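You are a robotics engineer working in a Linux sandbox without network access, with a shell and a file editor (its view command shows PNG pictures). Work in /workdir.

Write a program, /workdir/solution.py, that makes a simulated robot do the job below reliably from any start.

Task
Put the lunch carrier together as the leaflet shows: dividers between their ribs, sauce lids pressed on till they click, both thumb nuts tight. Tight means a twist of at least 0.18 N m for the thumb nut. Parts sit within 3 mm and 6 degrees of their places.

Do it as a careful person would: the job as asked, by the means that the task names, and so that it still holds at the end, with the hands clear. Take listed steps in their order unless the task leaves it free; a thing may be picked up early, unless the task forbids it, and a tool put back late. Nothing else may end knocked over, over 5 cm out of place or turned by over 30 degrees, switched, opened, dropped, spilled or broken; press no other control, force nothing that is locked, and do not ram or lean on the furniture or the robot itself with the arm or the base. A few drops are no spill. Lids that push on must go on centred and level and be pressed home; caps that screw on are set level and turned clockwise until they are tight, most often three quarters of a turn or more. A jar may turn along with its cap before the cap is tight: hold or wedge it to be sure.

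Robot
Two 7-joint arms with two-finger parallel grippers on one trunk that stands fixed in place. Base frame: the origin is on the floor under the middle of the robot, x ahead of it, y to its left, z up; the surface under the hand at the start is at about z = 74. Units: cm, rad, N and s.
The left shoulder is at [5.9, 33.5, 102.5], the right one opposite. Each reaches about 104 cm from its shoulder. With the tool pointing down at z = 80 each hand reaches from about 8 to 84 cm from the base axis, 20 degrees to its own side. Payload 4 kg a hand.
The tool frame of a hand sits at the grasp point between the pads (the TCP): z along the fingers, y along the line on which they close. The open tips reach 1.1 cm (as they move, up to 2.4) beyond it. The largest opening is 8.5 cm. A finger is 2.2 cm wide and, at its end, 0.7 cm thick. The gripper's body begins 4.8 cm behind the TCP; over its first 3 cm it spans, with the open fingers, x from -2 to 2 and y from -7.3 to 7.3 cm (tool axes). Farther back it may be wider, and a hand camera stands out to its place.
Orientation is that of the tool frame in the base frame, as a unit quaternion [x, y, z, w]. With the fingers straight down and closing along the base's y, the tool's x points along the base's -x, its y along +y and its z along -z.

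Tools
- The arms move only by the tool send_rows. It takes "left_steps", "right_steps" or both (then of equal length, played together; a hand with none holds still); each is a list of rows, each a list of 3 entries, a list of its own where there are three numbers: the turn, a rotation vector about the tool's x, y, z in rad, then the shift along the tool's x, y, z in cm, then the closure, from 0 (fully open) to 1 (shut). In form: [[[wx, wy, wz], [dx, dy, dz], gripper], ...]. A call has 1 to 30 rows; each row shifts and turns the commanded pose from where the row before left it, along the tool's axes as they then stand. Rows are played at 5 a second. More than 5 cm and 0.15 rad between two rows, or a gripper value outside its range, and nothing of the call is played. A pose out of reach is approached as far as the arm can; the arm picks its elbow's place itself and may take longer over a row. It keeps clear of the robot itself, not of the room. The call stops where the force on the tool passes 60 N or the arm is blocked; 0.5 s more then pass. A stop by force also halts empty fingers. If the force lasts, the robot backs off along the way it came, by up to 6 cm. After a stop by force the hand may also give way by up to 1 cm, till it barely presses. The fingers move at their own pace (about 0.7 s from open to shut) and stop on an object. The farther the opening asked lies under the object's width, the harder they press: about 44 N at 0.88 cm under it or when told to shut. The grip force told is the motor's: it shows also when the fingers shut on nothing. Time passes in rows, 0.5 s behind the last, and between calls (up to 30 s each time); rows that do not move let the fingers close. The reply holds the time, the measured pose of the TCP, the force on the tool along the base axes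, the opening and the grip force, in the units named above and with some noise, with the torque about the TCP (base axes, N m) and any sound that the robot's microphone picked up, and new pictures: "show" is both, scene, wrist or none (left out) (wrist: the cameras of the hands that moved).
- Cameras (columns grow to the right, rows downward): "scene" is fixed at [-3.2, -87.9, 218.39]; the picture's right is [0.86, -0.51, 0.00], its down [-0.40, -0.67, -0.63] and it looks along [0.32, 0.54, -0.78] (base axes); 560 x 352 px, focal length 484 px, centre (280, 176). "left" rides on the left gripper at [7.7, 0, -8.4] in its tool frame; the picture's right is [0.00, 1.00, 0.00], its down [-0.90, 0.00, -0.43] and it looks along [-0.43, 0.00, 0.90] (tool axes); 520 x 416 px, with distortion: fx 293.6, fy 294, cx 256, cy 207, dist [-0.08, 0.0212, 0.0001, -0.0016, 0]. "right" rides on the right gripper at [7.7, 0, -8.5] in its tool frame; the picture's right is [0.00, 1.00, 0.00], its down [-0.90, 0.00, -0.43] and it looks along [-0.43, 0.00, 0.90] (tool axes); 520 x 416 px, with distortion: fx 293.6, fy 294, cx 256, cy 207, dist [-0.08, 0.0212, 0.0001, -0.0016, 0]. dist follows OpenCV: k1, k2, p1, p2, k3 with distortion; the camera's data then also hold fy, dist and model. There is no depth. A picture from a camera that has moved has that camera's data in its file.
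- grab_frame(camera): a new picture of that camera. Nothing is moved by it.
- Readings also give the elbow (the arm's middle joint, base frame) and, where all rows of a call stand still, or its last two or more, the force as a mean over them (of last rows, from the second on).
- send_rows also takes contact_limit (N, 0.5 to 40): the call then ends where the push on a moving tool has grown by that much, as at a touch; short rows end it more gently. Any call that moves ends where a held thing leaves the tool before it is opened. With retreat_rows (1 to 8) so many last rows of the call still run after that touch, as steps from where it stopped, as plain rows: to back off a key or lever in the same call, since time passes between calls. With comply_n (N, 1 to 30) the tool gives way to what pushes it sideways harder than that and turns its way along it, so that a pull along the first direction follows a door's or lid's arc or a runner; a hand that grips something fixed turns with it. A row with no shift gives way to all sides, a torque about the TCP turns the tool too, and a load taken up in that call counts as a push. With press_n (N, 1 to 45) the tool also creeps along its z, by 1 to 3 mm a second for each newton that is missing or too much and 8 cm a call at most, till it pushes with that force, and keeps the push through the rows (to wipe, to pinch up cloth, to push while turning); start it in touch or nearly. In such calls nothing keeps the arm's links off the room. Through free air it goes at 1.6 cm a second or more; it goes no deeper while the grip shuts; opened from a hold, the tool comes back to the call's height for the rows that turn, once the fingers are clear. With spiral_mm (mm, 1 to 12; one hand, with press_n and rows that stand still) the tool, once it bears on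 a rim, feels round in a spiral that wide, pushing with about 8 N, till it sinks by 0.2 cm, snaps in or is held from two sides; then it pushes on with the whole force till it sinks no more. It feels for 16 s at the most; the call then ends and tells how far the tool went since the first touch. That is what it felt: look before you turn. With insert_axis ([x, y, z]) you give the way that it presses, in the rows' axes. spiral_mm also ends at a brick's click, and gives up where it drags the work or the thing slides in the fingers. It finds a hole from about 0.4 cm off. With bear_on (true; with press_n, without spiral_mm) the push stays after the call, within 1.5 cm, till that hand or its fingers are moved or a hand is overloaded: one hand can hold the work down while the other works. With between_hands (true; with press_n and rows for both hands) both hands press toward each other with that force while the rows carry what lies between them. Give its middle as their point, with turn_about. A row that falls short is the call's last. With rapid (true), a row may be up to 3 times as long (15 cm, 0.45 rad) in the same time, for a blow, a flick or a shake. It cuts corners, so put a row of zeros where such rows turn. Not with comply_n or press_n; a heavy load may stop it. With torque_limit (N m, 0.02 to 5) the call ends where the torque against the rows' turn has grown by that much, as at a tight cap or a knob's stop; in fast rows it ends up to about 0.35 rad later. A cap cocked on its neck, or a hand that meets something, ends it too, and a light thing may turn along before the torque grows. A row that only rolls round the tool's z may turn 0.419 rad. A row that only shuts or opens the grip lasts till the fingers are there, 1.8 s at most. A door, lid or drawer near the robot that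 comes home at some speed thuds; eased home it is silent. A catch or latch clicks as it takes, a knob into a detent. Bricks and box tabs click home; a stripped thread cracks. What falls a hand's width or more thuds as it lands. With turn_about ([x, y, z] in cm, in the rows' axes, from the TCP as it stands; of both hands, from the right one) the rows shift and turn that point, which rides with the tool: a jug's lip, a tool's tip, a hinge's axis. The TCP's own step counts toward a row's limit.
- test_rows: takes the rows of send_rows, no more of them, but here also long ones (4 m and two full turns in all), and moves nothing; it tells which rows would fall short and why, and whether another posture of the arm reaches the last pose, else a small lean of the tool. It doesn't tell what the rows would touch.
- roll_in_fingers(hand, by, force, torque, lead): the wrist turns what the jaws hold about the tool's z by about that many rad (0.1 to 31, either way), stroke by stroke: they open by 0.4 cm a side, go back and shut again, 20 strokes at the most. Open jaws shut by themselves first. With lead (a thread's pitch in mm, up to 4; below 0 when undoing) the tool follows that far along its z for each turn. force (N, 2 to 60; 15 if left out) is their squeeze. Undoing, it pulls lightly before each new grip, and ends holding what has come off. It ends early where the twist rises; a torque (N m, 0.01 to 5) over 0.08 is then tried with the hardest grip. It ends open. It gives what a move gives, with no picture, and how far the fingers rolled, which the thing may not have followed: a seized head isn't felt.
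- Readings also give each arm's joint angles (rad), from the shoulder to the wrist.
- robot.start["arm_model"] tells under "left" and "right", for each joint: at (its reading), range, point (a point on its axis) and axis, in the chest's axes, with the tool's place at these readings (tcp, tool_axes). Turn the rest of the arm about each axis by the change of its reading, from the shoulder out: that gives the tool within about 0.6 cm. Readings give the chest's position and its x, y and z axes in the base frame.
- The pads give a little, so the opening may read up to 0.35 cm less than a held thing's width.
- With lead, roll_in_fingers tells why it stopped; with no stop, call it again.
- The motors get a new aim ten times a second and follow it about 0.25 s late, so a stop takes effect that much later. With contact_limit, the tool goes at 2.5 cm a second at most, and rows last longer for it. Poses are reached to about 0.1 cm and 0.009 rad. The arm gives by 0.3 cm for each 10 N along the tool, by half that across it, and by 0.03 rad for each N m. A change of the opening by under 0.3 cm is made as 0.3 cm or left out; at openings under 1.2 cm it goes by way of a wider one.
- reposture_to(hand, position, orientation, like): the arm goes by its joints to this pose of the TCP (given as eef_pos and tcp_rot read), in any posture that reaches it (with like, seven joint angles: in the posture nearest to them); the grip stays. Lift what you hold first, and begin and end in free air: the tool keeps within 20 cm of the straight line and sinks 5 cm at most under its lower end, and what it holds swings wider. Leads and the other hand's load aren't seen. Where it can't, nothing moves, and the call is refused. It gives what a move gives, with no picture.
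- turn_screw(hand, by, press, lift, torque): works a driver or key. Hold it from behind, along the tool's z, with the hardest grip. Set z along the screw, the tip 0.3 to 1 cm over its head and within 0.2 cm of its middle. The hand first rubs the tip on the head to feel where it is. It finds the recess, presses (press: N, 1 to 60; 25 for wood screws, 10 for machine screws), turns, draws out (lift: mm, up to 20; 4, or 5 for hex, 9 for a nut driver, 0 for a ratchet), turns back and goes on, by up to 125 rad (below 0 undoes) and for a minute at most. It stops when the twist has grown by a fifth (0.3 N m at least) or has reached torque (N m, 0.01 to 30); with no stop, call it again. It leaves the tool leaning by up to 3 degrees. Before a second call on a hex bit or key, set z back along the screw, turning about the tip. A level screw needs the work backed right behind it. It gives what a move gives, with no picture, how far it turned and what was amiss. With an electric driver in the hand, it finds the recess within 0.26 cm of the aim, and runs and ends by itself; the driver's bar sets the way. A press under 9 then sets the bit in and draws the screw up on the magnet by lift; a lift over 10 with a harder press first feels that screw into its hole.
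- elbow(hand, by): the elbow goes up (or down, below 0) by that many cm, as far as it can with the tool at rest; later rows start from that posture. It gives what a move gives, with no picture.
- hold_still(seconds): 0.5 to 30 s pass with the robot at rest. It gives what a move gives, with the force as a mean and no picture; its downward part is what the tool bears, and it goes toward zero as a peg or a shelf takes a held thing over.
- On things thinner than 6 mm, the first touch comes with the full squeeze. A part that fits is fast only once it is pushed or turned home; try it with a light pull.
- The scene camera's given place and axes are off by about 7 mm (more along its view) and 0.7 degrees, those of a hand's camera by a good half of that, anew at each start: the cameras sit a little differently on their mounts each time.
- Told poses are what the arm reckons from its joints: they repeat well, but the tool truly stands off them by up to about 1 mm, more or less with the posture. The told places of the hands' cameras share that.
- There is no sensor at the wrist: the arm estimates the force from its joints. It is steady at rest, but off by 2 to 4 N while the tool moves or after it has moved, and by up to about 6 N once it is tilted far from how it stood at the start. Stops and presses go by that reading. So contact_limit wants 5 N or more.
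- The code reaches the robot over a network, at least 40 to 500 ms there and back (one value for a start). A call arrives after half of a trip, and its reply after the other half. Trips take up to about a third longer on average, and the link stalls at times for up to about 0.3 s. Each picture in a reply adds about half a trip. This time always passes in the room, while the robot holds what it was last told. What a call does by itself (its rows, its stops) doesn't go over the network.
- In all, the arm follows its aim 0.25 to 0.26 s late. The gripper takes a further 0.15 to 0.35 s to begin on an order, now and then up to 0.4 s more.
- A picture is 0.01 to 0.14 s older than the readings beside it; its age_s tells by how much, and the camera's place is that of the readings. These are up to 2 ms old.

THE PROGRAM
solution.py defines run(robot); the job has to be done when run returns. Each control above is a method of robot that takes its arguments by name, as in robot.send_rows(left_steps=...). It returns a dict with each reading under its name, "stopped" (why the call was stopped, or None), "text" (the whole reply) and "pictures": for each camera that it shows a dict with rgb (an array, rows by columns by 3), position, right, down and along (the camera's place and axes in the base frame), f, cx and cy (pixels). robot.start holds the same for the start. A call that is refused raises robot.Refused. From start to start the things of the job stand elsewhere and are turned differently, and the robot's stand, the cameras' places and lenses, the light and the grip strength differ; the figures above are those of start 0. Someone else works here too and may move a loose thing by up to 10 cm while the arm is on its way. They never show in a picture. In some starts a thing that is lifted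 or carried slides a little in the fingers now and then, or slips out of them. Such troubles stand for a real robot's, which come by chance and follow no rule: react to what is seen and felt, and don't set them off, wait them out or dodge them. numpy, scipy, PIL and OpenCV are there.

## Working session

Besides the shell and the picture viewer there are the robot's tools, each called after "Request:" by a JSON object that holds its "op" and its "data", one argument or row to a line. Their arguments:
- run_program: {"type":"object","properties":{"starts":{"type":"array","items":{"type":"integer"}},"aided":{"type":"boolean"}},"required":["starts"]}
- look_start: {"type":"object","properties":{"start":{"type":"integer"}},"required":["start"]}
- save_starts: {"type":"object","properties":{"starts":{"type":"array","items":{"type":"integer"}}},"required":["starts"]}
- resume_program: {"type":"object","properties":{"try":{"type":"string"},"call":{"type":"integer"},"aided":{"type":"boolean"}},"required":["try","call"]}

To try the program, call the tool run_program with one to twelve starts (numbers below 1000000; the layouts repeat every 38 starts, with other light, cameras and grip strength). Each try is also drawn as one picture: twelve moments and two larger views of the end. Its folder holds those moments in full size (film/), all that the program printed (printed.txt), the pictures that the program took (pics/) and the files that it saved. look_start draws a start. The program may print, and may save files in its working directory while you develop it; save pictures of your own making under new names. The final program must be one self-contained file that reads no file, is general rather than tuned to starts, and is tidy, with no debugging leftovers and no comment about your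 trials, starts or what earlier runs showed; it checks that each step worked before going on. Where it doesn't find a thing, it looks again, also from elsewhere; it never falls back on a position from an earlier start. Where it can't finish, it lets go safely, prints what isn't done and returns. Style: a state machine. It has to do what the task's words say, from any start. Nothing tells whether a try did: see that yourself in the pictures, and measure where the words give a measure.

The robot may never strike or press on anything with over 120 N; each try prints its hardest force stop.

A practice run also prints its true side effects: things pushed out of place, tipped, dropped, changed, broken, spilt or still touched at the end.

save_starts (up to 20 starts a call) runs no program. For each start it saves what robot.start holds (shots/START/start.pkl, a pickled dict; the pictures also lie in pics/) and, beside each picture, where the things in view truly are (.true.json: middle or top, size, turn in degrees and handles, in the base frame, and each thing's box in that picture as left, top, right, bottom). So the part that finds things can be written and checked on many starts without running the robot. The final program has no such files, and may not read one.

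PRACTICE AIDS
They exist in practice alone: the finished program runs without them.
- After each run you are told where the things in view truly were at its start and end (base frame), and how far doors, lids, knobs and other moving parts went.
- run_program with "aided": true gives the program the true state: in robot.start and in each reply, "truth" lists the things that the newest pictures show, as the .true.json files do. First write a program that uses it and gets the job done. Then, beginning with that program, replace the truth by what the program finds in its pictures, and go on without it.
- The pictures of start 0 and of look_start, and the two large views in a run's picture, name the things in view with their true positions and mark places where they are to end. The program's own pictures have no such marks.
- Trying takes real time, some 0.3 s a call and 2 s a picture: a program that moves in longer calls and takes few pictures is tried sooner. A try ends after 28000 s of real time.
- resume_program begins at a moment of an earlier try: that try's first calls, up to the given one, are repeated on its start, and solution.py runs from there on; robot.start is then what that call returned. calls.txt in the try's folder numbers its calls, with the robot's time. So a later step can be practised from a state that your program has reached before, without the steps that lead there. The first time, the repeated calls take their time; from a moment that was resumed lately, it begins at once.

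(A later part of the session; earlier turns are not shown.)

```bash
cd /workdir; sed -n 331,640p src/h_job.py; cat build.py; cat harness.py
```

```text
        arm, part = task.arm, task.part
        if task.grip is SIDE_GRIPS["divider"]:
            return self.hand_over
        end = best_end(arm, scene.obstacles(part), part.kind, task.seats, inv(task.held), task.grip.release, arm.tool, -0.1)
        if end is None:
            task.misses = PATIENCE
            raise Setback("it cannot be seated as it is held")
        _, task.seat, task.turn = end
        base, entry = task.seat.base, task.seat.entry
        if base is None:
            floor = TABLE + (2.2 if part.kind == "frame" else 4)
            arm.move(*way(arm, scene.obstacles(part), arm.tool, task.tool_at(entry + 0.8), task.load, floor), pace=3)
            self.look_holding(task)
            return self.lower
        target = vantage(scene, arm, base, task.tool_at(entry + 0.8), task)
        arm.move(*low_way(scene, arm, part, target, task.load))
        views = [self.look_holding(task)]
        if not self.fit_base(base, views, 0.8, part):
            views += self.look_round(arm, self.frame.T[:3, 3], 5, target[2, 3] + 3, task)
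            if not (scene.locate_carrier(views, part) and self.fit_base(base, views, 0.8, part)):
                raise Setback("the carrier is not to be seen")
            return self.carry
        target = task.tool_at(entry + 0.8)
        near = raised(target, 3.0 * task.seat.loose)
        arm.move(*way(arm, scene.obstacles(part), arm.tool, near, task.load, TABLE), pace=2.5)
        if task.seat.loose and not arm.feel(target, 12, 1.0):
            raise Setback("the hand met a rod")
        views.append(self.look_holding(task))
        if not self.fit_base(base, views, 0.3, part):
            raise Setback("the carrier has moved")
        return self.lower

    def hand_over(self):
        """Passes a divider that is held by its edges to the other hand, which takes it by its faces."""
        task, scene, grip = self.task, self.scene, GRIPS["divider"]
        giver, part, grasp = task.arm, task.part, next(grip.grasps())[0]
        taker = next(arm for arm in self.arms if arm is not giver)
        offer = moved(tool_pose(MEETING, math.pi), turn=-X * giver.side * 45 * DEG)
        taker.grip(3.0)
        if not taker.is_at(taker.parking):
            taker.move(taker.tool @ level(z=-7), taker.parking)
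        giver.move(*way(giver, scene.obstacles(part), giver.tool, offer, task.load, TABLE + 4))
        self.look_holding(task)
        upright = max(part.T, part.T @ ON_ITS_FACE @ pose(matrix=rot(X * math.pi)) @ inv(ON_ITS_FACE), key=lambda T: T[2, 2])
        taker.move(upright @ level(z=8) @ grasp, upright @ level(z=3) @ grasp)
        if not taker.feel(upright @ grasp, 10):
            raise Setback("the other hand met something")
        taker.grip(grip.squeeze)
        log("  taken", taker.gap, taker.force, giver.gap)  #dbg
        if not taker.holding:
            raise Setback("the other hand did not close on it")
        part.T, task.grip, task.seats, task.arm = upright, grip, self.seats("divider", None), taker
        task.gripped = task.held = inv(grasp)
        giver.grip(SIDE_GRIPS["divider"].release)
        giver.move(giver.tool @ level(z=-7), giver.parking)
        return self.carry

    def lower(self):
        """Feels the held part down onto its seat."""
        task = self.task
        arm, seat = task.arm, task.seat
        if seat.base is None:
            arm.feel(task.tool_at(-0.8), 6)
            log("  set down", task.height(), arm.force)  #dbg
            return self.release
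        if arm.settle(task.tool_at(seat.entry + 0.3)):
            log("  settled", (arm.tool - task.tool_at(0))[:3, 3], rotvec(arm.tool @ inv(task.tool_at(0))) / DEG, arm.force)  #dbg
            if seat.swing:
                return self.screw
            if arm.feel(task.tool_at(max(seat.entry - 1.0, 0.3)), 6, 0.4):
                arm.feel(task.tool_at(0 if seat.loose else -0.3), 7, 0.6)
        log("  seated", (arm.tool - task.tool_at(0))[:3, 3], arm.force)  #dbg
        if task.height() > (0.7 if task.part.kind == "cap" else 0.28):
            raise Setback("it does not go in")
        return self.release

    def screw(self):
        """Sets the nut on its rod and runs it down to just above the bar, which one nut alone would tip."""
        task = self.task
        arm = task.arm
        for shift in (np.zeros(3), *ring(0.15, 0.0, 6)):
            if shift.any():
                arm.settle(moved(task.tool_at(task.height() + 0.4), shift))
            arm.feel(moved(task.tool_at(0.1), shift), 5, 0.3)
            log("  on rod", task.height(), arm.force)  #dbg
            if task.height() < task.seat.entry - 0.35:
                break
        if not 0.2 < task.height() < task.seat.entry - 0.35:
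            raise Setback("it does not go on")
        strokes = round(FREE_THREAD / PITCH * math.pi / SWING)
        rows = arm.roll(SWING, 0.25)
        for stroke in range(strokes, 0, -1):
            rows += arm.regrip(task.grip.release, -2 * SWING, PITCH * SWING / math.pi) + arm.roll(SWING * min(stroke, 2), 0.25)
        if not arm.send(rows):
            raise Setback("it jams")
        log("  run down", strokes, task.height(), arm.force)  #dbg
        return self.release

    def steady(self):
        """Looks where the nuts are, from over the one that is to be turned."""
        scene, bar, (arm, nut) = self.scene, self.latest("bar"), self.roles()[1]
        over, views = arm.drawn_in(raised(over_nut(arm, scene.obstacles(nut), nut), 6)), []
        arm.asked = FULL_GAP
        for tool in (vantage(scene, arm, bar, over), over):
            self.travel(arm, tool)
            views.append(arm.look())
        if not self.fit_base(bar, views, 1.2):
            scene.locate_carrier(views)
            raise Setback("the carrier has moved")
        for nut in scene.of("nut"):
            x = math.copysign(ROD_X, apply(inv(bar.T), nut.T[:3, 3])[0])
            nut.T[:2, 3] = apply(bar.T, x * X)[:2]
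        return self.take_hold

    def take_hold(self):
        """Brings one hand to hold the carrier by a nut, and then the other hand to the other nut.

        A nut that is tight already is only fenced in by the fingers, as a squeeze could turn it back.
        """
        scene, grip = self.scene, GRIPS["nut"]
        (helper, held), (arm, nut) = self.roles()
        turning = over_nut(arm, scene.obstacles(nut), nut)
        sweep = [moved(turning, UP * z, UP * share * SWING) for z in (0, 3, 6) for share in (-1, -0.5, 0, 0.5, 1)]
        other_hand = Obstacles([], scene.back).with_hand([arm.tool, *sweep], grip.release)
        hold = brace(helper, scene.obstacles(held), other_hand, held)
        for hand, still, tool in ((helper, arm, hold), (arm, helper, turning)):
            hand.grip(grip.opening)
            obstacles = scene.obstacles().with_hand([still.tool], still.gap)
            hand.move(*way(hand, obstacles, hand.tool, raised(tool, 2.2), None, TABLE + 7.5), pace=3)
            if not hand.feel(tool, 8) and np.linalg.norm((hand.tool - tool)[:3, 3]) > 0.35:
                raise Setback("the fingers met something")
            if hand is helper:
                helper.grip(0.0 if self.rounds < 2 else CAGE)
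                log("  holds", hand.name, hand.gap, hand.force)  #dbg
                if not grip.width - 0.35 < helper.gap < CAGE + 0.2:
                    raise Setback("the fingers did not close on the nut")
        return self.tighten

    def tighten(self):
        """Turns the nut stroke by stroke till it resists, and then on in small steps till the twist is enough.

        The nuts take turns till one of them is found to have stayed tight.
        """
        (arm, _), grip = self.roles()[1], GRIPS["nut"]
        wound, run, resists, twists = 0.0, 0.0, False, []
        for _ in range(20):
            arm.asked = grip.release
            arm.send(arm.rest() + arm.roll(-SWING - wound - 0.1, 0.33) + arm.roll(0.1, 0.1) + arm.rest(2))
            start, idle = arm.tool, arm.torque[2]
            arm.grip(0.0)
            if abs(arm.gap - grip.width) > 0.35:
                raise Setback("the fingers did not close on the nut")
            for step in (0.08, 0.06, 0.06, 0.06, 0.06, 0.08, 0.1, 0.1) * resists:
                arm.send(arm.roll(step, step) + arm.rest(2))
                twists.append(arm.torque[2] - idle)
                log("  twist", twists[-1], arm.heard)  #dbg
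                # Weak fingers slip over the knurl first, so several firm twists count as well.
                if twists[-1] > TIGHT or sum(twist > FIRM for twist in twists) >= 5:
                    self.rounds, self.setbacks = self.rounds + 1, 0
                    self.tight = self.rounds >= (3 if run < 70 * DEG else 5)
                    return self.finish if self.tight else self.take_hold
            stroke = not resists
            resists = stroke and not arm.send(arm.roll(2 * SWING, 0.1), torque_limit=TIGHT + 0.05)
            wound = rotvec(inv(start) @ arm.tool)[2] - SWING
            run += stroke * (wound + SWING)
            log("  stroke", (wound + SWING) / DEG, idle, arm.torque, arm.force, arm.gap, arm.heard, resists)  #dbg
        raise Setback("the nut does not come tight")

    def release(self):
        """Lets go and draws the fingers off."""
        task = self.task
        arm, part = task.arm, task.part
        part.T = arm.tool @ task.held
        arm.grip(task.grip.release)
        arm.move(arm.drawn_in(part.T @ level(z=5.5) @ inv(task.held)), pace=2)
        task.held = None
        if task.seat.loose or task.seat.swing:
            part.T = task.seats[0].goal
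        return self.press if part.kind == "cap" and task.seat.base else self.check

    def press(self):
        """Presses a part home with the shut fingers."""
        arm, part = self.task.arm, self.task.part
        top = apply(self.task.seats[0].goal, UP * (part.shape.box[1, 2] + tip_reach(0)))
        tool = tool_pose(top, arm.attitude(arm.tool)[1])
        if not arm.reaches(raised(tool, 3)):
            tool = pose(top, arm.tool[:3, :3])
        arm.asked = 0.0
        arm.move(raised(tool, 3.5), pace=2)
        arm.settle(raised(tool, 1.2), 0.08)
        arm.feel(raised(tool, -0.5), 6)
        log("  touch", (arm.tool - tool)[:3, 3], arm.force)  #dbg
        for force in (14, 22, 32):
            arm.send(arm.rest(6), press_n=force)
            log("  press", force, (arm.tool - tool)[:3, 3], arm.force, arm.heard)  #dbg
            if "snap" in arm.heard:
                break
        self.back_out(arm, 5)
        part.T = self.task.seats[0].goal
        return self.check

    def check(self):
        """Looks whether the part sits where it belongs."""
        task, scene = self.task, self.scene
        arm, part, seat = task.arm, task.part, task.seats[0]
        if scene.obstacles().clearance(arm.tool, FULL_GAP) > 0.3:
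            arm.grip(FULL_GAP)
        views = [arm.look()]
        part.built = seat.base is not None
        target = vantage(scene, arm, part, arm.tool)
        self.travel(arm, target)
        arm.grip(FULL_GAP)
        views.append(arm.look())
        part.built = False
        fit = scene.refit(part, views, 0.6, (0.5, 0.5, 0.05, 0.1))
        if fit.support() < (SEEN if part.kind == "nut" else CLEAR):
            raise Setback("it is not where it was put")
        base = self.latest("bar") if part.kind == "nut" and seat.base else seat.base
        if seat.base is self.frame and not (self.fit_base(base, views, 0.5) or scene.locate_carrier(views)):
            raise Setback("the carrier is not to be seen")
        if self.sits(part, seat):
            self.accept(part, seat)
        elif seat.base:
            raise Setback("it does not sit in its place")
        return self.choose

    def recover(self):
        """After a setback: tries again with the part still held, or else frees the hand and looks for it."""
        task = self.task
        if self.site is None:
            return self.survey
        if task is None:
            self.free_hands()
            return self.choose
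        arm, part = task.arm, task.part
        if arm is None:
            return self.search
        arm.send(arm.rest(3))
        if task.held is not None and arm.holding:
            task.misses += 1
            lift = task.seat.entry + 1.5 - task.height() if task.seat and task.seat.base else 1.5
            self.back_out(arm, min(max(lift, 1.5), 16) if apart(part.T, self.frame.T) < 9 else 1.5)
            if task.misses > 3 and task.seats[0].base:
                task.seats, task.seat, task.misses = self.spare_seats(part, arm)[:4], None, 0
            return self.carry
        if task.held is not None:
            part.T, part.fallen, task.held = arm.tool @ task.held, True, None
        elif arm.asked < task.grip.release:
            arm.grip(task.grip.opening)
        self.back_out(arm, 5)
        return self.search

    def search(self):
        """Looks all round where the part last was, and then farther afield."""
        scene, part = self.scene, self.task.part
        last, part.lost = part.T, True
        for shift in ((0, 0), (0, 15), (0, -15), (12, 0), (-12, 0)):
            part.T = moved(last, (*shift, 0))
            arm = min(self.arms, key=lambda arm: np.linalg.norm(part.T[:2, 3] - arm.shoulder[:2]))
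            arm.asked = FULL_GAP
            views = self.look_round(arm, part.T[:3, 3], 3, TABLE + 24)
            if not views:
                continue
            if self.frame.built and apart(part.T, self.frame.T) < 12 and not self.fit_base(self.frame, views, 0.8):
                scene.locate_carrier(views)
            if self.is_seated(part, views) or scene.locate(part, views, 14, True):
                scene.review(views, part)
                return self.choose
        part.T = last
        print(f"The {part} is not to be found.")
        return self.give_up

    def park(self):
        for arm in self.arms:
            obstacles = self.scene.obstacles()
            arm.move(*way(arm, obstacles, arm.tool, arm.parking, None, TABLE + 7.5))

    def finish(self):
        self.free_hands()
        self.park()
        print("The lunch carrier is put together.")

    def give_up(self):
        """Sets down what is held, clears the hands and tells what is left."""
        left = [f"{colour} {kind}" if colour else kind for kind, colour in LEAFLET[len(self.done):]]
        print("Not done:", ", ".join(left + ["tightening the nuts"] * (not self.tight)) or "clearing the hands")
        task = self.task
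        if task and task.held is not None and task.arm.holding:
            task.arm.feel(raised(task.arm.tool, -25))
            task.arm.grip(task.grip.release)
            self.back_out(task.arm, 6)
        elif not left:
            self.free_hands()
        self.park()


def run(robot):
    job = Job(robot)
    job.run(job.survey)
"""build.py            -> lib.py (with #dbg lines, plus harness)
   build.py dev [k=v]  -> also solution.py = dev build
   build.py final      -> solution.py without #dbg lines and harness"""
import glob,sys,re
src=''.join(open(f).read() for f in sorted(glob.glob('/workdir/src/*.py')))
dev=src+open('/workdir/harness.py').read()
open('/workdir/lib.py','w').write(dev)
if 'dev' in sys.argv:
    extra=''.join(f'\nDEV[{a.split("=")[0]!r}]={a.split("=",1)[1]!r}' for a in sys.argv if '=' in a)
    open('/workdir/solution.py','w').write(dev+extra+'\n')
if 'final' in sys.argv:
    open('/workdir/solution.py','w').write(''.join(l for l in src.splitlines(True) if not l.rstrip().endswith('#dbg')))


# ================= dev harness
import pickle as _pk, os as _os, time as _tm, traceback as _tb
np.set_printoptions(precision=2, suppress=True, linewidth=200)
DEV = {}
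_S = dict(calls=0, views=[], log=None, shown=0, live=False, truths=[])
KIND = {'lunch carrier frame': 'frame', 'enamel pot': 'pot', 'steel pot lid': 'lid', 'pot divider': 'divider', 'sauce cup': 'cup', 'sauce lid': 'cap', 'handle bar': 'bar', 'thumb nut': 'nut'}
def kind_of(n):
    for k, v in KIND.items():
        if n.endswith(k): return v
def true_parts(T):
    return [(kind_of(t['name']), level(t['centre'][0], t['centre'][1], t['foot_top_z'][0], t['yaw'] * DEG), t['name']) for t in T if kind_of(t['name'])]
def desc(T): return f'{T[0,3]:.2f},{T[1,3]:.2f},{T[2,3]:.2f} yaw {yaw_of(T)/DEG:.1f} tilt {tilt_of(T)/DEG:.1f}'
def log(*a):
    if not _S['live']:
        if DEV.get('echo'): print(*a)
        return
    with open('log.txt', 'a') as f: print(f"[{_S['calls']}]", *[round(x, 2) if isinstance(x, float) else x for x in a], file=f)
def record(arm, view):
    view.call = _S['calls']
    if _S['live']:
        with open('views.pk', 'ab') as f: _pk.dump(dict(call=_S['calls'], hand=arm.name, tool=view.tool, gap=view.gap, mount=arm.camera.mount, truth=arm.reply.get('truth')), f)
def show(views, shape, T, others=(), tag=''):
    if _S['live']:
        with open('fits.pk', 'ab') as f:
            nm = {id(s): k for k, s in SHAPES.items()}
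            _pk.dump(dict(call=_S['calls'], views=[(v.call, [(nm[id(s)], P) for s, P in v.load]) for v in views], kind=nm[id(shape)], T=T, others=[(nm[id(s)], P) for s, P in others], tag=tag), f)
class _P(_pk.Pickler):
    def persistent_id(s, o):
        if isinstance(o, _Robot): return 'robot'
        if isinstance(o, Shape): return 'S' + [k for k, v in SHAPES.items() if v is o][0]
        if isinstance(o, type) and o.__name__ in globals() and globals()[o.__name__] is o and o.__module__ == __name__: return 'C' + o.__name__
        if isinstance(o, dict) and 'pictures' in o: return 'reply'
        if isinstance(o, View): return 'none'
class _U(_pk.Unpickler):
    def persistent_load(s, i):
        if i == 'none': return None
        return s.robot if i == 'robot' else s.robot.start if i == 'reply' else SHAPES[i[1:]] if i[0] == 'S' else globals()[i[1:]]
def checkpoint(job, tag, **extra):
    if _S['live']:
        with open(f"ck_{_S['calls']}.pk", 'wb') as f: _P(f).dump((job, extra))
        log('CHECKPOINT', tag)
def restore(robot, path):
    u = _U(open(path, 'rb')); u.robot = robot
    job, extra = u.load()
    _S['calls'] = int(path.split('_')[-1][:-3])
    return job, extra
class _Robot:
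    def __init__(s, r): s._r = r; s.start = r.start; s.Refused = r.Refused
    def __getattr__(s, n):
        f = getattr(s._r, n)
        def call(*a, **k):
            r = f(*a, **k); _S['calls'] += 1
            h = k.get('hand') or ('left' if 'left_steps' in k else 'right')
            if r.get('stopped') and 'as much as was asked' not in r['stopped']: log('   STOP', n, r['stopped'])
            with open('moves.txt', 'a') as o: print(f"[{_S['calls']}]", n, h, len(k.get(h + '_steps', [])), {x: y for x, y in k.items() if 'steps' not in x and x != 'hand'}, r[h + '_eef_pos'], 'F', r[h + '_wrist_force'], 'T', r[h + '_ft_torque'], 'gap', r[h + '_finger_gap'], r[h + '_grasp_force'], r.get('stopped') or '', '|', ' '.join(l for l in r['text'].splitlines() if not l.startswith(('left', 'right', 'chest', 'time_s', 'stop', 'truth'))), file=o)
            for key in r:
                if not (key.startswith(('left', 'right', 'chest', 'stops so far')) or key in ('stopped', 'text', 'time_s', 'pictures', 'truth')) and not key.startswith('stopped'): log('   KEY', key[:200], str(r[key])[:200])
            return r
        return call
_final_run = globals().get('run')
def run(robot):
    _S['live'] = True
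    robot = _Robot(robot); t0 = _tm.time()
    try:
        if 'script' in DEV:
            g = dict(globals()); exec(open('/workdir/exp/' + DEV['script'] + '.py').read(), g); g['main'](robot)
        else: _final_run(robot)
    except Exception:
        log(_tb.format_exc()); print(_tb.format_exc()[-600:])
    log('END real', _tm.time() - t0, 'cpu', _tm.process_time())
```

```bash
cd /workdir; cat lg.sh; cat exp/tip.py; for s in 114 122 123 125; do echo "=== $s"; W=150 ./lg.sh 027_start$s 0 9999 "CHECKPOINT|mount|candidates|KEY|refit|sup |site" | head -60; done
```

```text
#!/bin/bash
# lg.sh RUN from to [regex-exclude]
awk -v a=${2:-0} -v b=${3:-99999} '{n=substr($1,2)+0; if(n>=a&&n<=b)print}' runs/$1*/log.txt | grep -vE "CHECKPOINT|     sup |STATE (fetch|grasp|release|choose|lower|carry|check)|mount${4:+|$4}" | cut -c1-${W:-170}
import os
def main(robot):
    start = int(os.getcwd().split('start')[-1].split('_')[0].strip('/'))
    kind, yaw = {114:('bar',0),115:('bar',90),116:('bar',-90),117:('cup',45),118:('cup',200),119:('nut',0),120:('nut',100),121:('pot',-90),122:('divider',None),123:('divider',0),124:('divider',70),125:('divider',None)}[start]
    job = Job(robot); job.survey(); scene = job.scene
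    def until(state, stop):
        while state and not stop(state):
            log("STATE", state.__name__, job.task and job.task.part); checkpoint(job, state.__name__)
            try: state = state()
            except (Setback, robot.Refused) as s:
                job.setbacks += 1; log("SETBACK", s); print('setback', s)
                state = job.recover if job.setbacks < 5 else None
        return state
    if kind == 'divider':
        until(job.choose, lambda s: s == job.carry and job.task.part.kind == 'divider')
        task = job.task; arm, part = task.arm, task.part
        if yaw is None:
            arm.move(moved(arm.tool, (-2.0, 1.5, 1.0), (0.0, 0.25, 0.2)))
        else:
            seat = job.spare_seats(part, arm)[0]
            T = level(*seat.goal[:3, 3] + UP * 1.5, yaw * DEG) @ pose(matrix=rot(X * 30 * DEG))
            arm.move(*way(arm, scene.obstacles(part), arm.tool, T @ inv(task.held), task.load, TABLE + 4))
        arm.grip(4); arm.grip(0.0)
        until(job.recover, lambda s: s == job.choose and len(job.done) == 2)
        print('done', len(job.done)); return
    part = min(scene.of(kind), key=lambda p: p.T[0, 3]); home = part.T; found = None
    for arm in sorted(job.arms, key=lambda a: np.linalg.norm(a.shoulder - home[:3, 3])):
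        for spare in job.spare_seats(part, arm):
            turn = rot(UP * yaw * DEG) @ rot(X * (96 if kind == 'bar' else 90) * DEG) @ rot(UP * (40 if kind == 'pot' else 0) * DEG)
            part.T = goal = pose(spare.goal[:3, 3] - UP * part.shape.lowest(turn), turn)
            task = Task(scene, job.arms, part, [Seat(None, home, 1.4)])
            if task.arm: found = task; break
        if found: break
    if not found: print('no way to tip'); return
    arm = task.arm
    end = best_end(arm, scene.obstacles(part), kind, task.seats, task.grasp, task.grip.release, arm.tool)
    target = goal @ task.grasp
    part.T, task.grasp, job.task = home, end[2] @ task.grasp, task
    log('TIP', arm.name, desc(goal), desc(task.grasp @ pose(matrix=DOWN)))
    job.fetch(); job.grasp()
    arm.move(*way(arm, scene.obstacles(part), arm.tool, raised(target, 2), task.load, TABLE + 4))
    arm.feel(raised(target, -0.5), 6); held = task.held
    part.T = arm.tool @ held
    arm.grip(task.grip.release); job.back_out(arm, 6)
    task.held = None; part.fallen = True
    LEAFLET[:] = [(kind, part.colour)]; job.frame.built = True
    spare = Seat(None, home, 1.4)
    Job.seats = lambda *a: [spare]
    Job.fit_base = lambda *a: True
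    until(job.search, lambda s: s == job.choose and not tipped(part.T) and job.task is not task)
    print('end', desc(part.T))
=== 114
[30] TIP right 73.00,5.00,75.22 yaw 0.0 tilt 96.0 0.00,1.16,3.38 yaw -90.0 tilt 38.0
[36]   last look [-0.02 -0.    0.  ] 0.68 118
[38]   at grasp [-0.02  0.02 -0.  ] gap 6.11 42.3
[40]   held bar [ 0.    0.02 -0.02] [-0.26 -0.19 -0.32] 6.11
[46] STATE search bar
[53]   located bar 72.96,5.09,75.15 yaw 1.1 tilt 98.7 0.74
[53] ==  bar right 10.27 0.00,1.39,3.16 yaw -90.0 tilt 48.0 to 73.00,0.00,74.00 yaw 0.0 tilt 0.0
[66]   last look [-0.   -0.01  0.01] 0.65 69
[68]   at grasp [-0.02 -0.02  0.04] gap 6.11 42.9
[70]   held bar [ 0.02  0.03 -0.06] [-0.9  -0.7  -0.47] 6.11
[72]   short [ 0.01  1.46 14.47] time_s: 195.7
left_eef_pos: [39.81, 45.94, 105.96]
left_tcp_rot: [-0.504, 0.864, 0.001, -0.002]
left_wrist_force: [-0.8, 1.2, 1.2]
left_ft_torque: [-0.04, -0.18, 0.0]
left_finger_gap: 8.53
left_grasp_force: 0.1
left_joint angles: [-0.499, 0.143, -0.15, 1.663, 0.023, 1.342, 2.431]
left_elbow: [10.9, 
[72] SETBACK the right arm fell short
[72] STATE recover bar
[74]   short [-0.1   0.09 -0.91] time_s: 198.1
left_eef_pos: [39.81, 45.94, 105.96]
left_tcp_rot: [-0.504, 0.864, 0.001, -0.002]
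left_wrist_force: [-0.8, 1.2, 1.1]
left_ft_torque: [-0.05, -0.17, 0.0]
left_finger_gap: 8.53
left_grasp_force: 0.0
left_joint angles: [-0.499, 0.143, -0.15, 1.663, 0.023, 1.342, 2.431]
left_elbow: [10.9, 
[76]   short [-0.22  1.53 15.45] time_s: 200.4
left_eef_pos: [39.81, 45.94, 105.96]
left_tcp_rot: [-0.504, 0.864, 0.001, -0.002]
left_wrist_force: [-0.8, 1.2, 1.1]
left_ft_torque: [-0.05, -0.18, 0.01]
left_finger_gap: 8.53
left_grasp_force: 0.1
left_joint angles: [-0.499, 0.143, -0.15, 1.663, 0.023, 1.342, 2.431]
left_elbow: [10.9,
[76] SETBACK the right arm fell short
[76] STATE recover bar
[78]   short [-0.09  0.07 -0.93] time_s: 202.9
left_eef_pos: [39.81, 45.94, 105.96]
left_tcp_rot: [-0.504, 0.864, 0.001, -0.002]
left_wrist_force: [-0.7, 1.2, 1.2]
left_ft_torque: [-0.04, -0.17, 0.01]
left_finger_gap: 8.53
left_grasp_force: 0.1
left_joint angles: [-0.499, 0.143, -0.15, 1.663, 0.023, 1.342, 2.431]
left_elbow: [10.9,
[80]   short [-0.42  1.65 16.5 ] time_s: 205.1
left_eef_pos: [39.81, 45.94, 105.96]
left_tcp_rot: [-0.504, 0.864, 0.001, -0.002]
left_wrist_force: [-0.8, 1.2, 1.2]
left_ft_torque: [-0.04, -0.17, 0.02]
left_finger_gap: 8.53
left_grasp_force: 0.1
left_joint angles: [-0.499, 0.143, -0.15, 1.663, 0.023, 1.342, 2.431]
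left_elbow: [10.9,
[80] SETBACK the right arm fell short
=== 122
[30] ==  orange cup left 3.28 -1.57,0.42,3.28 yaw 75.0 tilt 0.0 to 59.00,28.00,74.00 yaw 0.0 tilt 0.0
[36]   last look [-0.03 -0.01  0.01] 0.48 75
[38]   at grasp [ 0.03  0.04 -0.  ] gap 0.64 40.0
[40]   held orange cup [-0.04 -0.03  0.03] [ 0.29 -1.    0.  ] 0.64
[42]   held orange cup [0.02 0.01 0.01] [-0.09  0.38 -0.  ] 0.64
[44]   set down 0.77 [ 0.9  0.4 -1.2]
[51]   rel [ 0.01 -0.04  0.78] tilt 0.84 yaw 0.0
[51] ==  frame left 4.46 6.60,0.00,18.28 yaw -90.0 tilt 0.0 to 52.00,8.00,74.00 yaw -45.0 tilt 0.0
[58]   last look [0.01 0.   0.01] 0.72 194
[60]   at grasp [ 0.03 -0.01 -0.02] gap 0.8 41.1
[62]   held frame [0.06 0.27 0.13] [-0.91  0.29 -0.03] 0.8
[64]   held frame [-0.03  0.03  0.09] [-0.13 -0.11 -0.03] 0.8
[66]   set down 0.18 [ 0.9 -0.6 -7.2]
[73]   rel [-0.07  0.17 -0.1 ] tilt 0.11 yaw 0.46
[73] ==  blue pot left 4.57 0.00,5.15,5.77 yaw 0.0 tilt 0.0 to 52.08,8.17,74.35 yaw 135.5 tilt 0.0
[79]   last look [0.02 0.02 0.02] 0.6 147
[81]   at grasp [ 0.04 -0.   -0.05] gap 0.45 37.8
[83]   held blue pot [ 0.04  0.05 -0.02] [0.2  0.06 0.42] 0.45
[85]   held blue pot [-0.03 -0.01  0.01] [-0.1  -0.32 -0.05] 0.45
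[87]   held blue pot [-0.01 -0.    0.  ] [ 0.01 -0.11 -0.06] 0.45
[89]   settled [-0.02 -0.01 14.78] [ 0.06 -0.2  -0.22] [ 0.3  0.4 -2.1]
[92]   seated [ 0.05 -0.07  0.04] [ 0.2 -1.9  4.1]
[99]   rel [-0.05  0.01  0.07] tilt 0.26 yaw 0.31
[99] ==  divider right 8.59 1.50,-0.00,4.27 yaw 180.0 tilt 0.0 to 52.12,8.14,74.72 yaw 135.0 tilt 0.0
[106]   last look [ 0.04 -0.    0.01] 0.7 52
[108]   at grasp [0.05 0.03 0.02] gap 0.29 35.2
[110]      ends [-1.14 -0.07] True
[110]   held divider [0. 0. 0.] [0. 0. 0.] 0.29
[113] STATE recover divider
[115] STATE search divider
[121]   located divider 56.31,-22.98,76.14 yaw 102.3 tilt 112.3 0.7
[121] ==  divider right 12.01 3.20,-2.11,1.70 yaw 0.0 tilt 90.0 to 56.31,-22.98,76.14 yaw 102.3 tilt 112.3
[128]   last look [ 0.02 -0.   -0.02] 0.56 46
[130]    STOP send_rows stopped in row 2 (right hand): the held thing left the tool; the commanded pose is now the measured one
[130] SETBACK it slipped out of the fingers
[130] STATE recover divider
[133] STATE search divider
[140]   at seat? 55.73,-23.40,75.99 yaw 96.3 tilt 113.7 0.15
[140]   located divider 54.84,-23.34,74.87 yaw 103.8 tilt 88.8 0.8
[140] ==  divider right 4.67 3.20,-2.11,1.70 yaw 0.0 tilt 90.0 to 54.84,-23.34,74.87 yaw 103.8 tilt 88.8
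[146]   last look [ 0.01 -0.04  0.02] 0.6 48
[148]   at grasp [0.04 0.02 0.22] gap 3.44 41.2
[150]   held divider [ 0.05  0.06 -0.05] [-0.03 -0.34  0.79] 3.44
[150] STATE hand_over divider
[153]   held divider [-0.   -0.01  0.01] [ 0.16 -0.43 -0.03] 3.39
[156]   taken 0.32 [ 2.5 -1.7 -0.9] 3.39
[160]      ends [-0.35 -7.84] True
[160]   held divider [0.17 0.   0.04] [0. 5. 0.] 0.29
[163]      ends [ 8.71 -0.24] False
[163]   held divider [0. 0. 0.] [0. 0. 0.] 0.29
[166]   settled [-0.09 -0.11  1.9 ] [-0.11 -0.01 -0.07] [ 1.5 -0.5 -0.9]
[167]   seated [-0.18 -0.1   1.91] [-0.7 -1.5 -0.1]
[167] SETBACK it does not go in
[167] STATE recover divider
[171]      ends [-0.19 -0.09] True
[171]   held divider [0. 0. 0.] [0. 0. 0.] 0.29
[174]      ends [ 6.3  -0.28] False
[174]   held divider [0. 0. 0.] [0. 0. 0.] 0.29
[177]   settled [-0.08 -0.1   1.95] [ 0.12 -0.19  0.23] [-0.9 -2.4  2.7]
[179]   seated [-0.04 -0.02  1.34] [-0.6  0.8 -1.8]
=== 123
[30] ==  orange cup left 3.48 -0.81,1.41,3.28 yaw 30.0 tilt 0.0 to 49.00,11.00,74.00 yaw 0.0 tilt 0.0
[37]   last look [-0.02 -0.02  0.01] 0.54 74
[39]   at grasp [-0.01 -0.    0.04] gap 0.65 30.6
[41]   held orange cup [-0.06 -0.05 -0.02] [ 0.09 -0.82  0.  ] 0.65
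[43]   held orange cup [ 0.01 -0.    0.01] [ 0.04  0.2  -0.  ] 0.65
[45]   set down -0.01 [ 0.7 -1.1  2. ]
[52]   rel [ 0.02 -0.05  0.  ] tilt 0.4 yaw 0.0
[52] ==  frame left 4.83 6.60,0.00,18.28 yaw 90.0 tilt 0.0 to 54.00,-1.00,74.00 yaw -45.0 tilt 0.0
[59]   last look [0.04 0.03 0.03] 0.67 212
[61]   at grasp [ 0.    0.06 -0.02] gap 0.81 30.6
[63]   held frame [ 0.08 -0.23  0.09] [ 1.01  0.12 -0.13] 0.81
[65]   held frame [-0.17 -0.03  0.  ] [ 0.1  -0.28  0.59] 0.81
[67]   set down 0.08 [ 0.6 -0.9 -2.5]
[74]   rel [ 0.02 -0.03  0.01] tilt 0.09 yaw 0.64
[74] ==  blue pot left 4.62 0.00,5.15,5.77 yaw 0.0 tilt 0.0 to 54.00,-1.03,74.46 yaw 134.4 tilt 0.0
[80]   last look [ 0.02 -0.01  0.01] 0.7 148
[82]   at grasp [ 0.01  0.05 -0.02] gap 0.43 28.7
[84]   held blue pot [-0.01  0.05 -0.01] [ 0.08  0.12 -0.47] 0.43
[86]   held blue pot [-0.02 -0.01  0.02] [-0.14 -0.29 -0.03] 0.43
[88]   held blue pot [-0.    0.01 -0.  ] [-0.03 -0.   -0.04] 0.43
[93]   settled [ 0.07  0.02 14.78] [-0.08 -0.13 -0.39] [ 0.2 -0.2 -0.8]
[95]   seated [-0.06 -0.07  0.07] [-1.1  0.5  5.9]
[102]   rel [0.04 0.07 0.06] tilt 0.32 yaw 0.08
[102] ==  divider right 8.11 1.50,-0.00,4.27 yaw 180.0 tilt 0.0 to 53.92,-1.07,74.84 yaw 134.5 tilt 0.0
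[110]   last look [ 0.01 -0.01  0.  ] 0.71 48
[112]   at grasp [-0.07 -0.02  0.02] gap 0.28 26.0
[114]      ends [-0.05  0.57] True
[114]   held divider [0. 0. 0.] [0. 0. 0.] 0.28
[117] STATE recover divider
[119] STATE search divider
[125]   located divider 70.26,-30.50,74.99 yaw 7.3 tilt 91.7 0.75
[125] SETBACK there is no way to take it to its place
[125] STATE recover divider
[125] STATE search divider
[131]   at seat? 70.24,-30.50,75.03 yaw 7.4 tilt 92.4 0.76
[131]   rel [-0.   -0.02 -0.  ] tilt 0.72 yaw 0.26
[131] SETBACK there is no way to take it to its place
[131] STATE recover divider
[131] STATE search divider
[137]   at seat? 70.26,-30.50,75.02 yaw 7.4 tilt 92.4 0.73
[137]   rel [0.   0.01 0.  ] tilt 0.03 yaw 0.31
[137] SETBACK there is no way to take it to its place
[137] STATE recover divider
[137] STATE search divider
[143]   at seat? 70.26,-30.50,75.04 yaw 7.4 tilt 92.8 0.76
[143]   rel [ 0.   -0.01 -0.01] tilt 0.45 yaw 0.23
[143] SETBACK there is no way to take it to its place
[143] STATE recover divider
[143] STATE search divider
[149]   at seat? 70.26,-30.51,75.03 yaw 7.4 tilt 92.7 0.76
[149]   rel [-0.    0.01 -0.  ] tilt 0.12 yaw 0.2
[149] SETBACK there is no way to take it to its place
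[149] END real 582.85 cpu 45.9
=== 125
[30] ==  orange cup left 3.61 -1.41,0.82,3.28 yaw 60.0 tilt 0.0 to 59.00,42.00,74.00 yaw 0.0 tilt 0.0
[36]   last look [ 0.01 -0.    0.01] 0.49 75
[38]   at grasp [ 0.08 -0.   -0.02] gap 0.59 36.2
[40]   held orange cup [-0.12 -0.02  0.  ] [-0.1  -1.07 -0.01] 0.59
[42]   held orange cup [0.06 0.02 0.01] [-0.3   0.63  0.  ] 0.59
[44]   set down 0.74 [ 0.3 -1.2  1.1]
[51]   rel [-0.04 -0.08  0.57] tilt 1.07 yaw 0.0
[51] ==  frame left 4.42 6.60,0.00,18.28 yaw -90.0 tilt 0.0 to 52.00,8.00,74.00 yaw -45.0 tilt 0.0
[57]   last look [0.   0.01 0.03] 0.69 192
[59]   at grasp [-0.02  0.02  0.03] gap 0.79 37.8
[61]   held frame [0.05 0.23 0.  ] [-0.82  0.06 -0.19] 0.79
[63]   held frame [-0.    0.03  0.  ] [-0.12  0.1   0.02] 0.79
[65]   set down -0.01 [ 1.6 -0.4 -4. ]
[72]   rel [-0.07  0.12 -0.09] tilt 0.15 yaw 0.1
[72] ==  blue pot left 4.56 0.00,5.15,5.77 yaw 0.0 tilt 0.0 to 52.05,8.13,74.36 yaw 134.9 tilt 0.0
[78]   last look [ 0.01 -0.01  0.02] 0.52 147
[80]   at grasp [-0.05  0.   -0.05] gap 0.44 35.2
[82]   held blue pot [-0.01  0.04 -0.02] [ 0.19  0.24 -0.5 ] 0.44
[84]   held blue pot [-0.03 -0.02  0.02] [-0.14 -0.36  0.02] 0.44
[86]   held blue pot [-0.01  0.    0.  ] [ 0.07 -0.04 -0.04] 0.44
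[90]   settled [ 0.02  0.   14.75] [-0.21 -0.06 -0.23] [ 0.8 -0.6 -0.6]
[93]   seated [-0.06 -0.07  0.03] [-0.7 -1.3  7. ]
[100]   rel [-0.04  0.08  0.08] tilt 0.12 yaw 0.08
[100] ==  divider right 8.2 1.50,-0.00,4.27 yaw 180.0 tilt 0.0 to 52.03,8.05,74.75 yaw 134.8 tilt 0.0
[107]   last look [-0.01  0.    0.  ] 0.73 50
[109]   at grasp [ 0.01 -0.   -0.02] gap 0.29 32.7
[111]      ends [-1.01 -0.25] True
[111]   held divider [0. 0. 0.] [0. 0. 0.] 0.29
[114] STATE recover divider
[116] STATE search divider
[122]   located divider 55.81,-23.42,74.93 yaw 90.2 tilt 90.2 0.79
[122] ==  divider right 4.25 3.20,-2.11,1.70 yaw 0.0 tilt 90.0 to 55.81,-23.42,74.93 yaw 90.2 tilt 90.2
[130]   last look [ 0.02 -0.01 -0.01] 0.62 48
[132] SETBACK the fingers met something
[132] STATE recover divider
[134] STATE search divider
[141]   at seat? 55.81,-23.44,74.93 yaw 90.2 tilt 90.3 0.8
[141]   rel [-0.    0.01  0.01] tilt 0.11 yaw 0.05
[141] ==  divider right 4.3 3.20,-2.11,1.70 yaw 0.0 tilt 90.0 to 55.81,-23.44,74.93 yaw 90.2 tilt 90.3
[147]   last look [0.01 0.01 0.01] 0.64 48
[149] SETBACK the fingers met something
[149] STATE recover divider
[151] STATE search divider
[158]   at seat? 55.80,-23.44,74.99 yaw 90.2 tilt 90.3 0.8
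[158]   rel [ 0.   -0.06  0.01] tilt 0.08 yaw 0.02
[158] ==  divider right 4.3 3.20,-2.11,1.70 yaw 0.0 tilt 90.0 to 55.80,-23.44,74.99 yaw 90.2 tilt 90.3
[166]   last look [-0.01 -0.01  0.02] 0.63 48
[168] SETBACK the fingers met something
[168] STATE recover divider
[170] STATE search divider
[177]   at seat? 55.82,-23.43,75.01 yaw 90.2 tilt 91.0 0.78
[177]   rel [ 0.    0.   -0.02] tilt 0.61 yaw 0.06
[177] ==  divider right 4.53 3.20,-2.11,1.70 yaw 0.0 tilt 90.0 to 55.82,-23.43,75.01 yaw 90.2 tilt 91.0
[183]   last look [-0.01 -0.01  0.01] 0.63 48
[185] SETBACK the fingers met something
[185] STATE recover divider
[187] STATE search divider
[194]   at seat? 55.81,-23.43,74.95 yaw 90.2 tilt 90.4 0.77
[194]   rel [-0.    0.04  0.01] tilt 0.54 yaw 0.07
[194] ==  divider right 4.34 3.20,-2.11,1.70 yaw 0.0 tilt 90.0 to 55.81,-23.43,74.95 yaw 90.2 tilt 90.4
```

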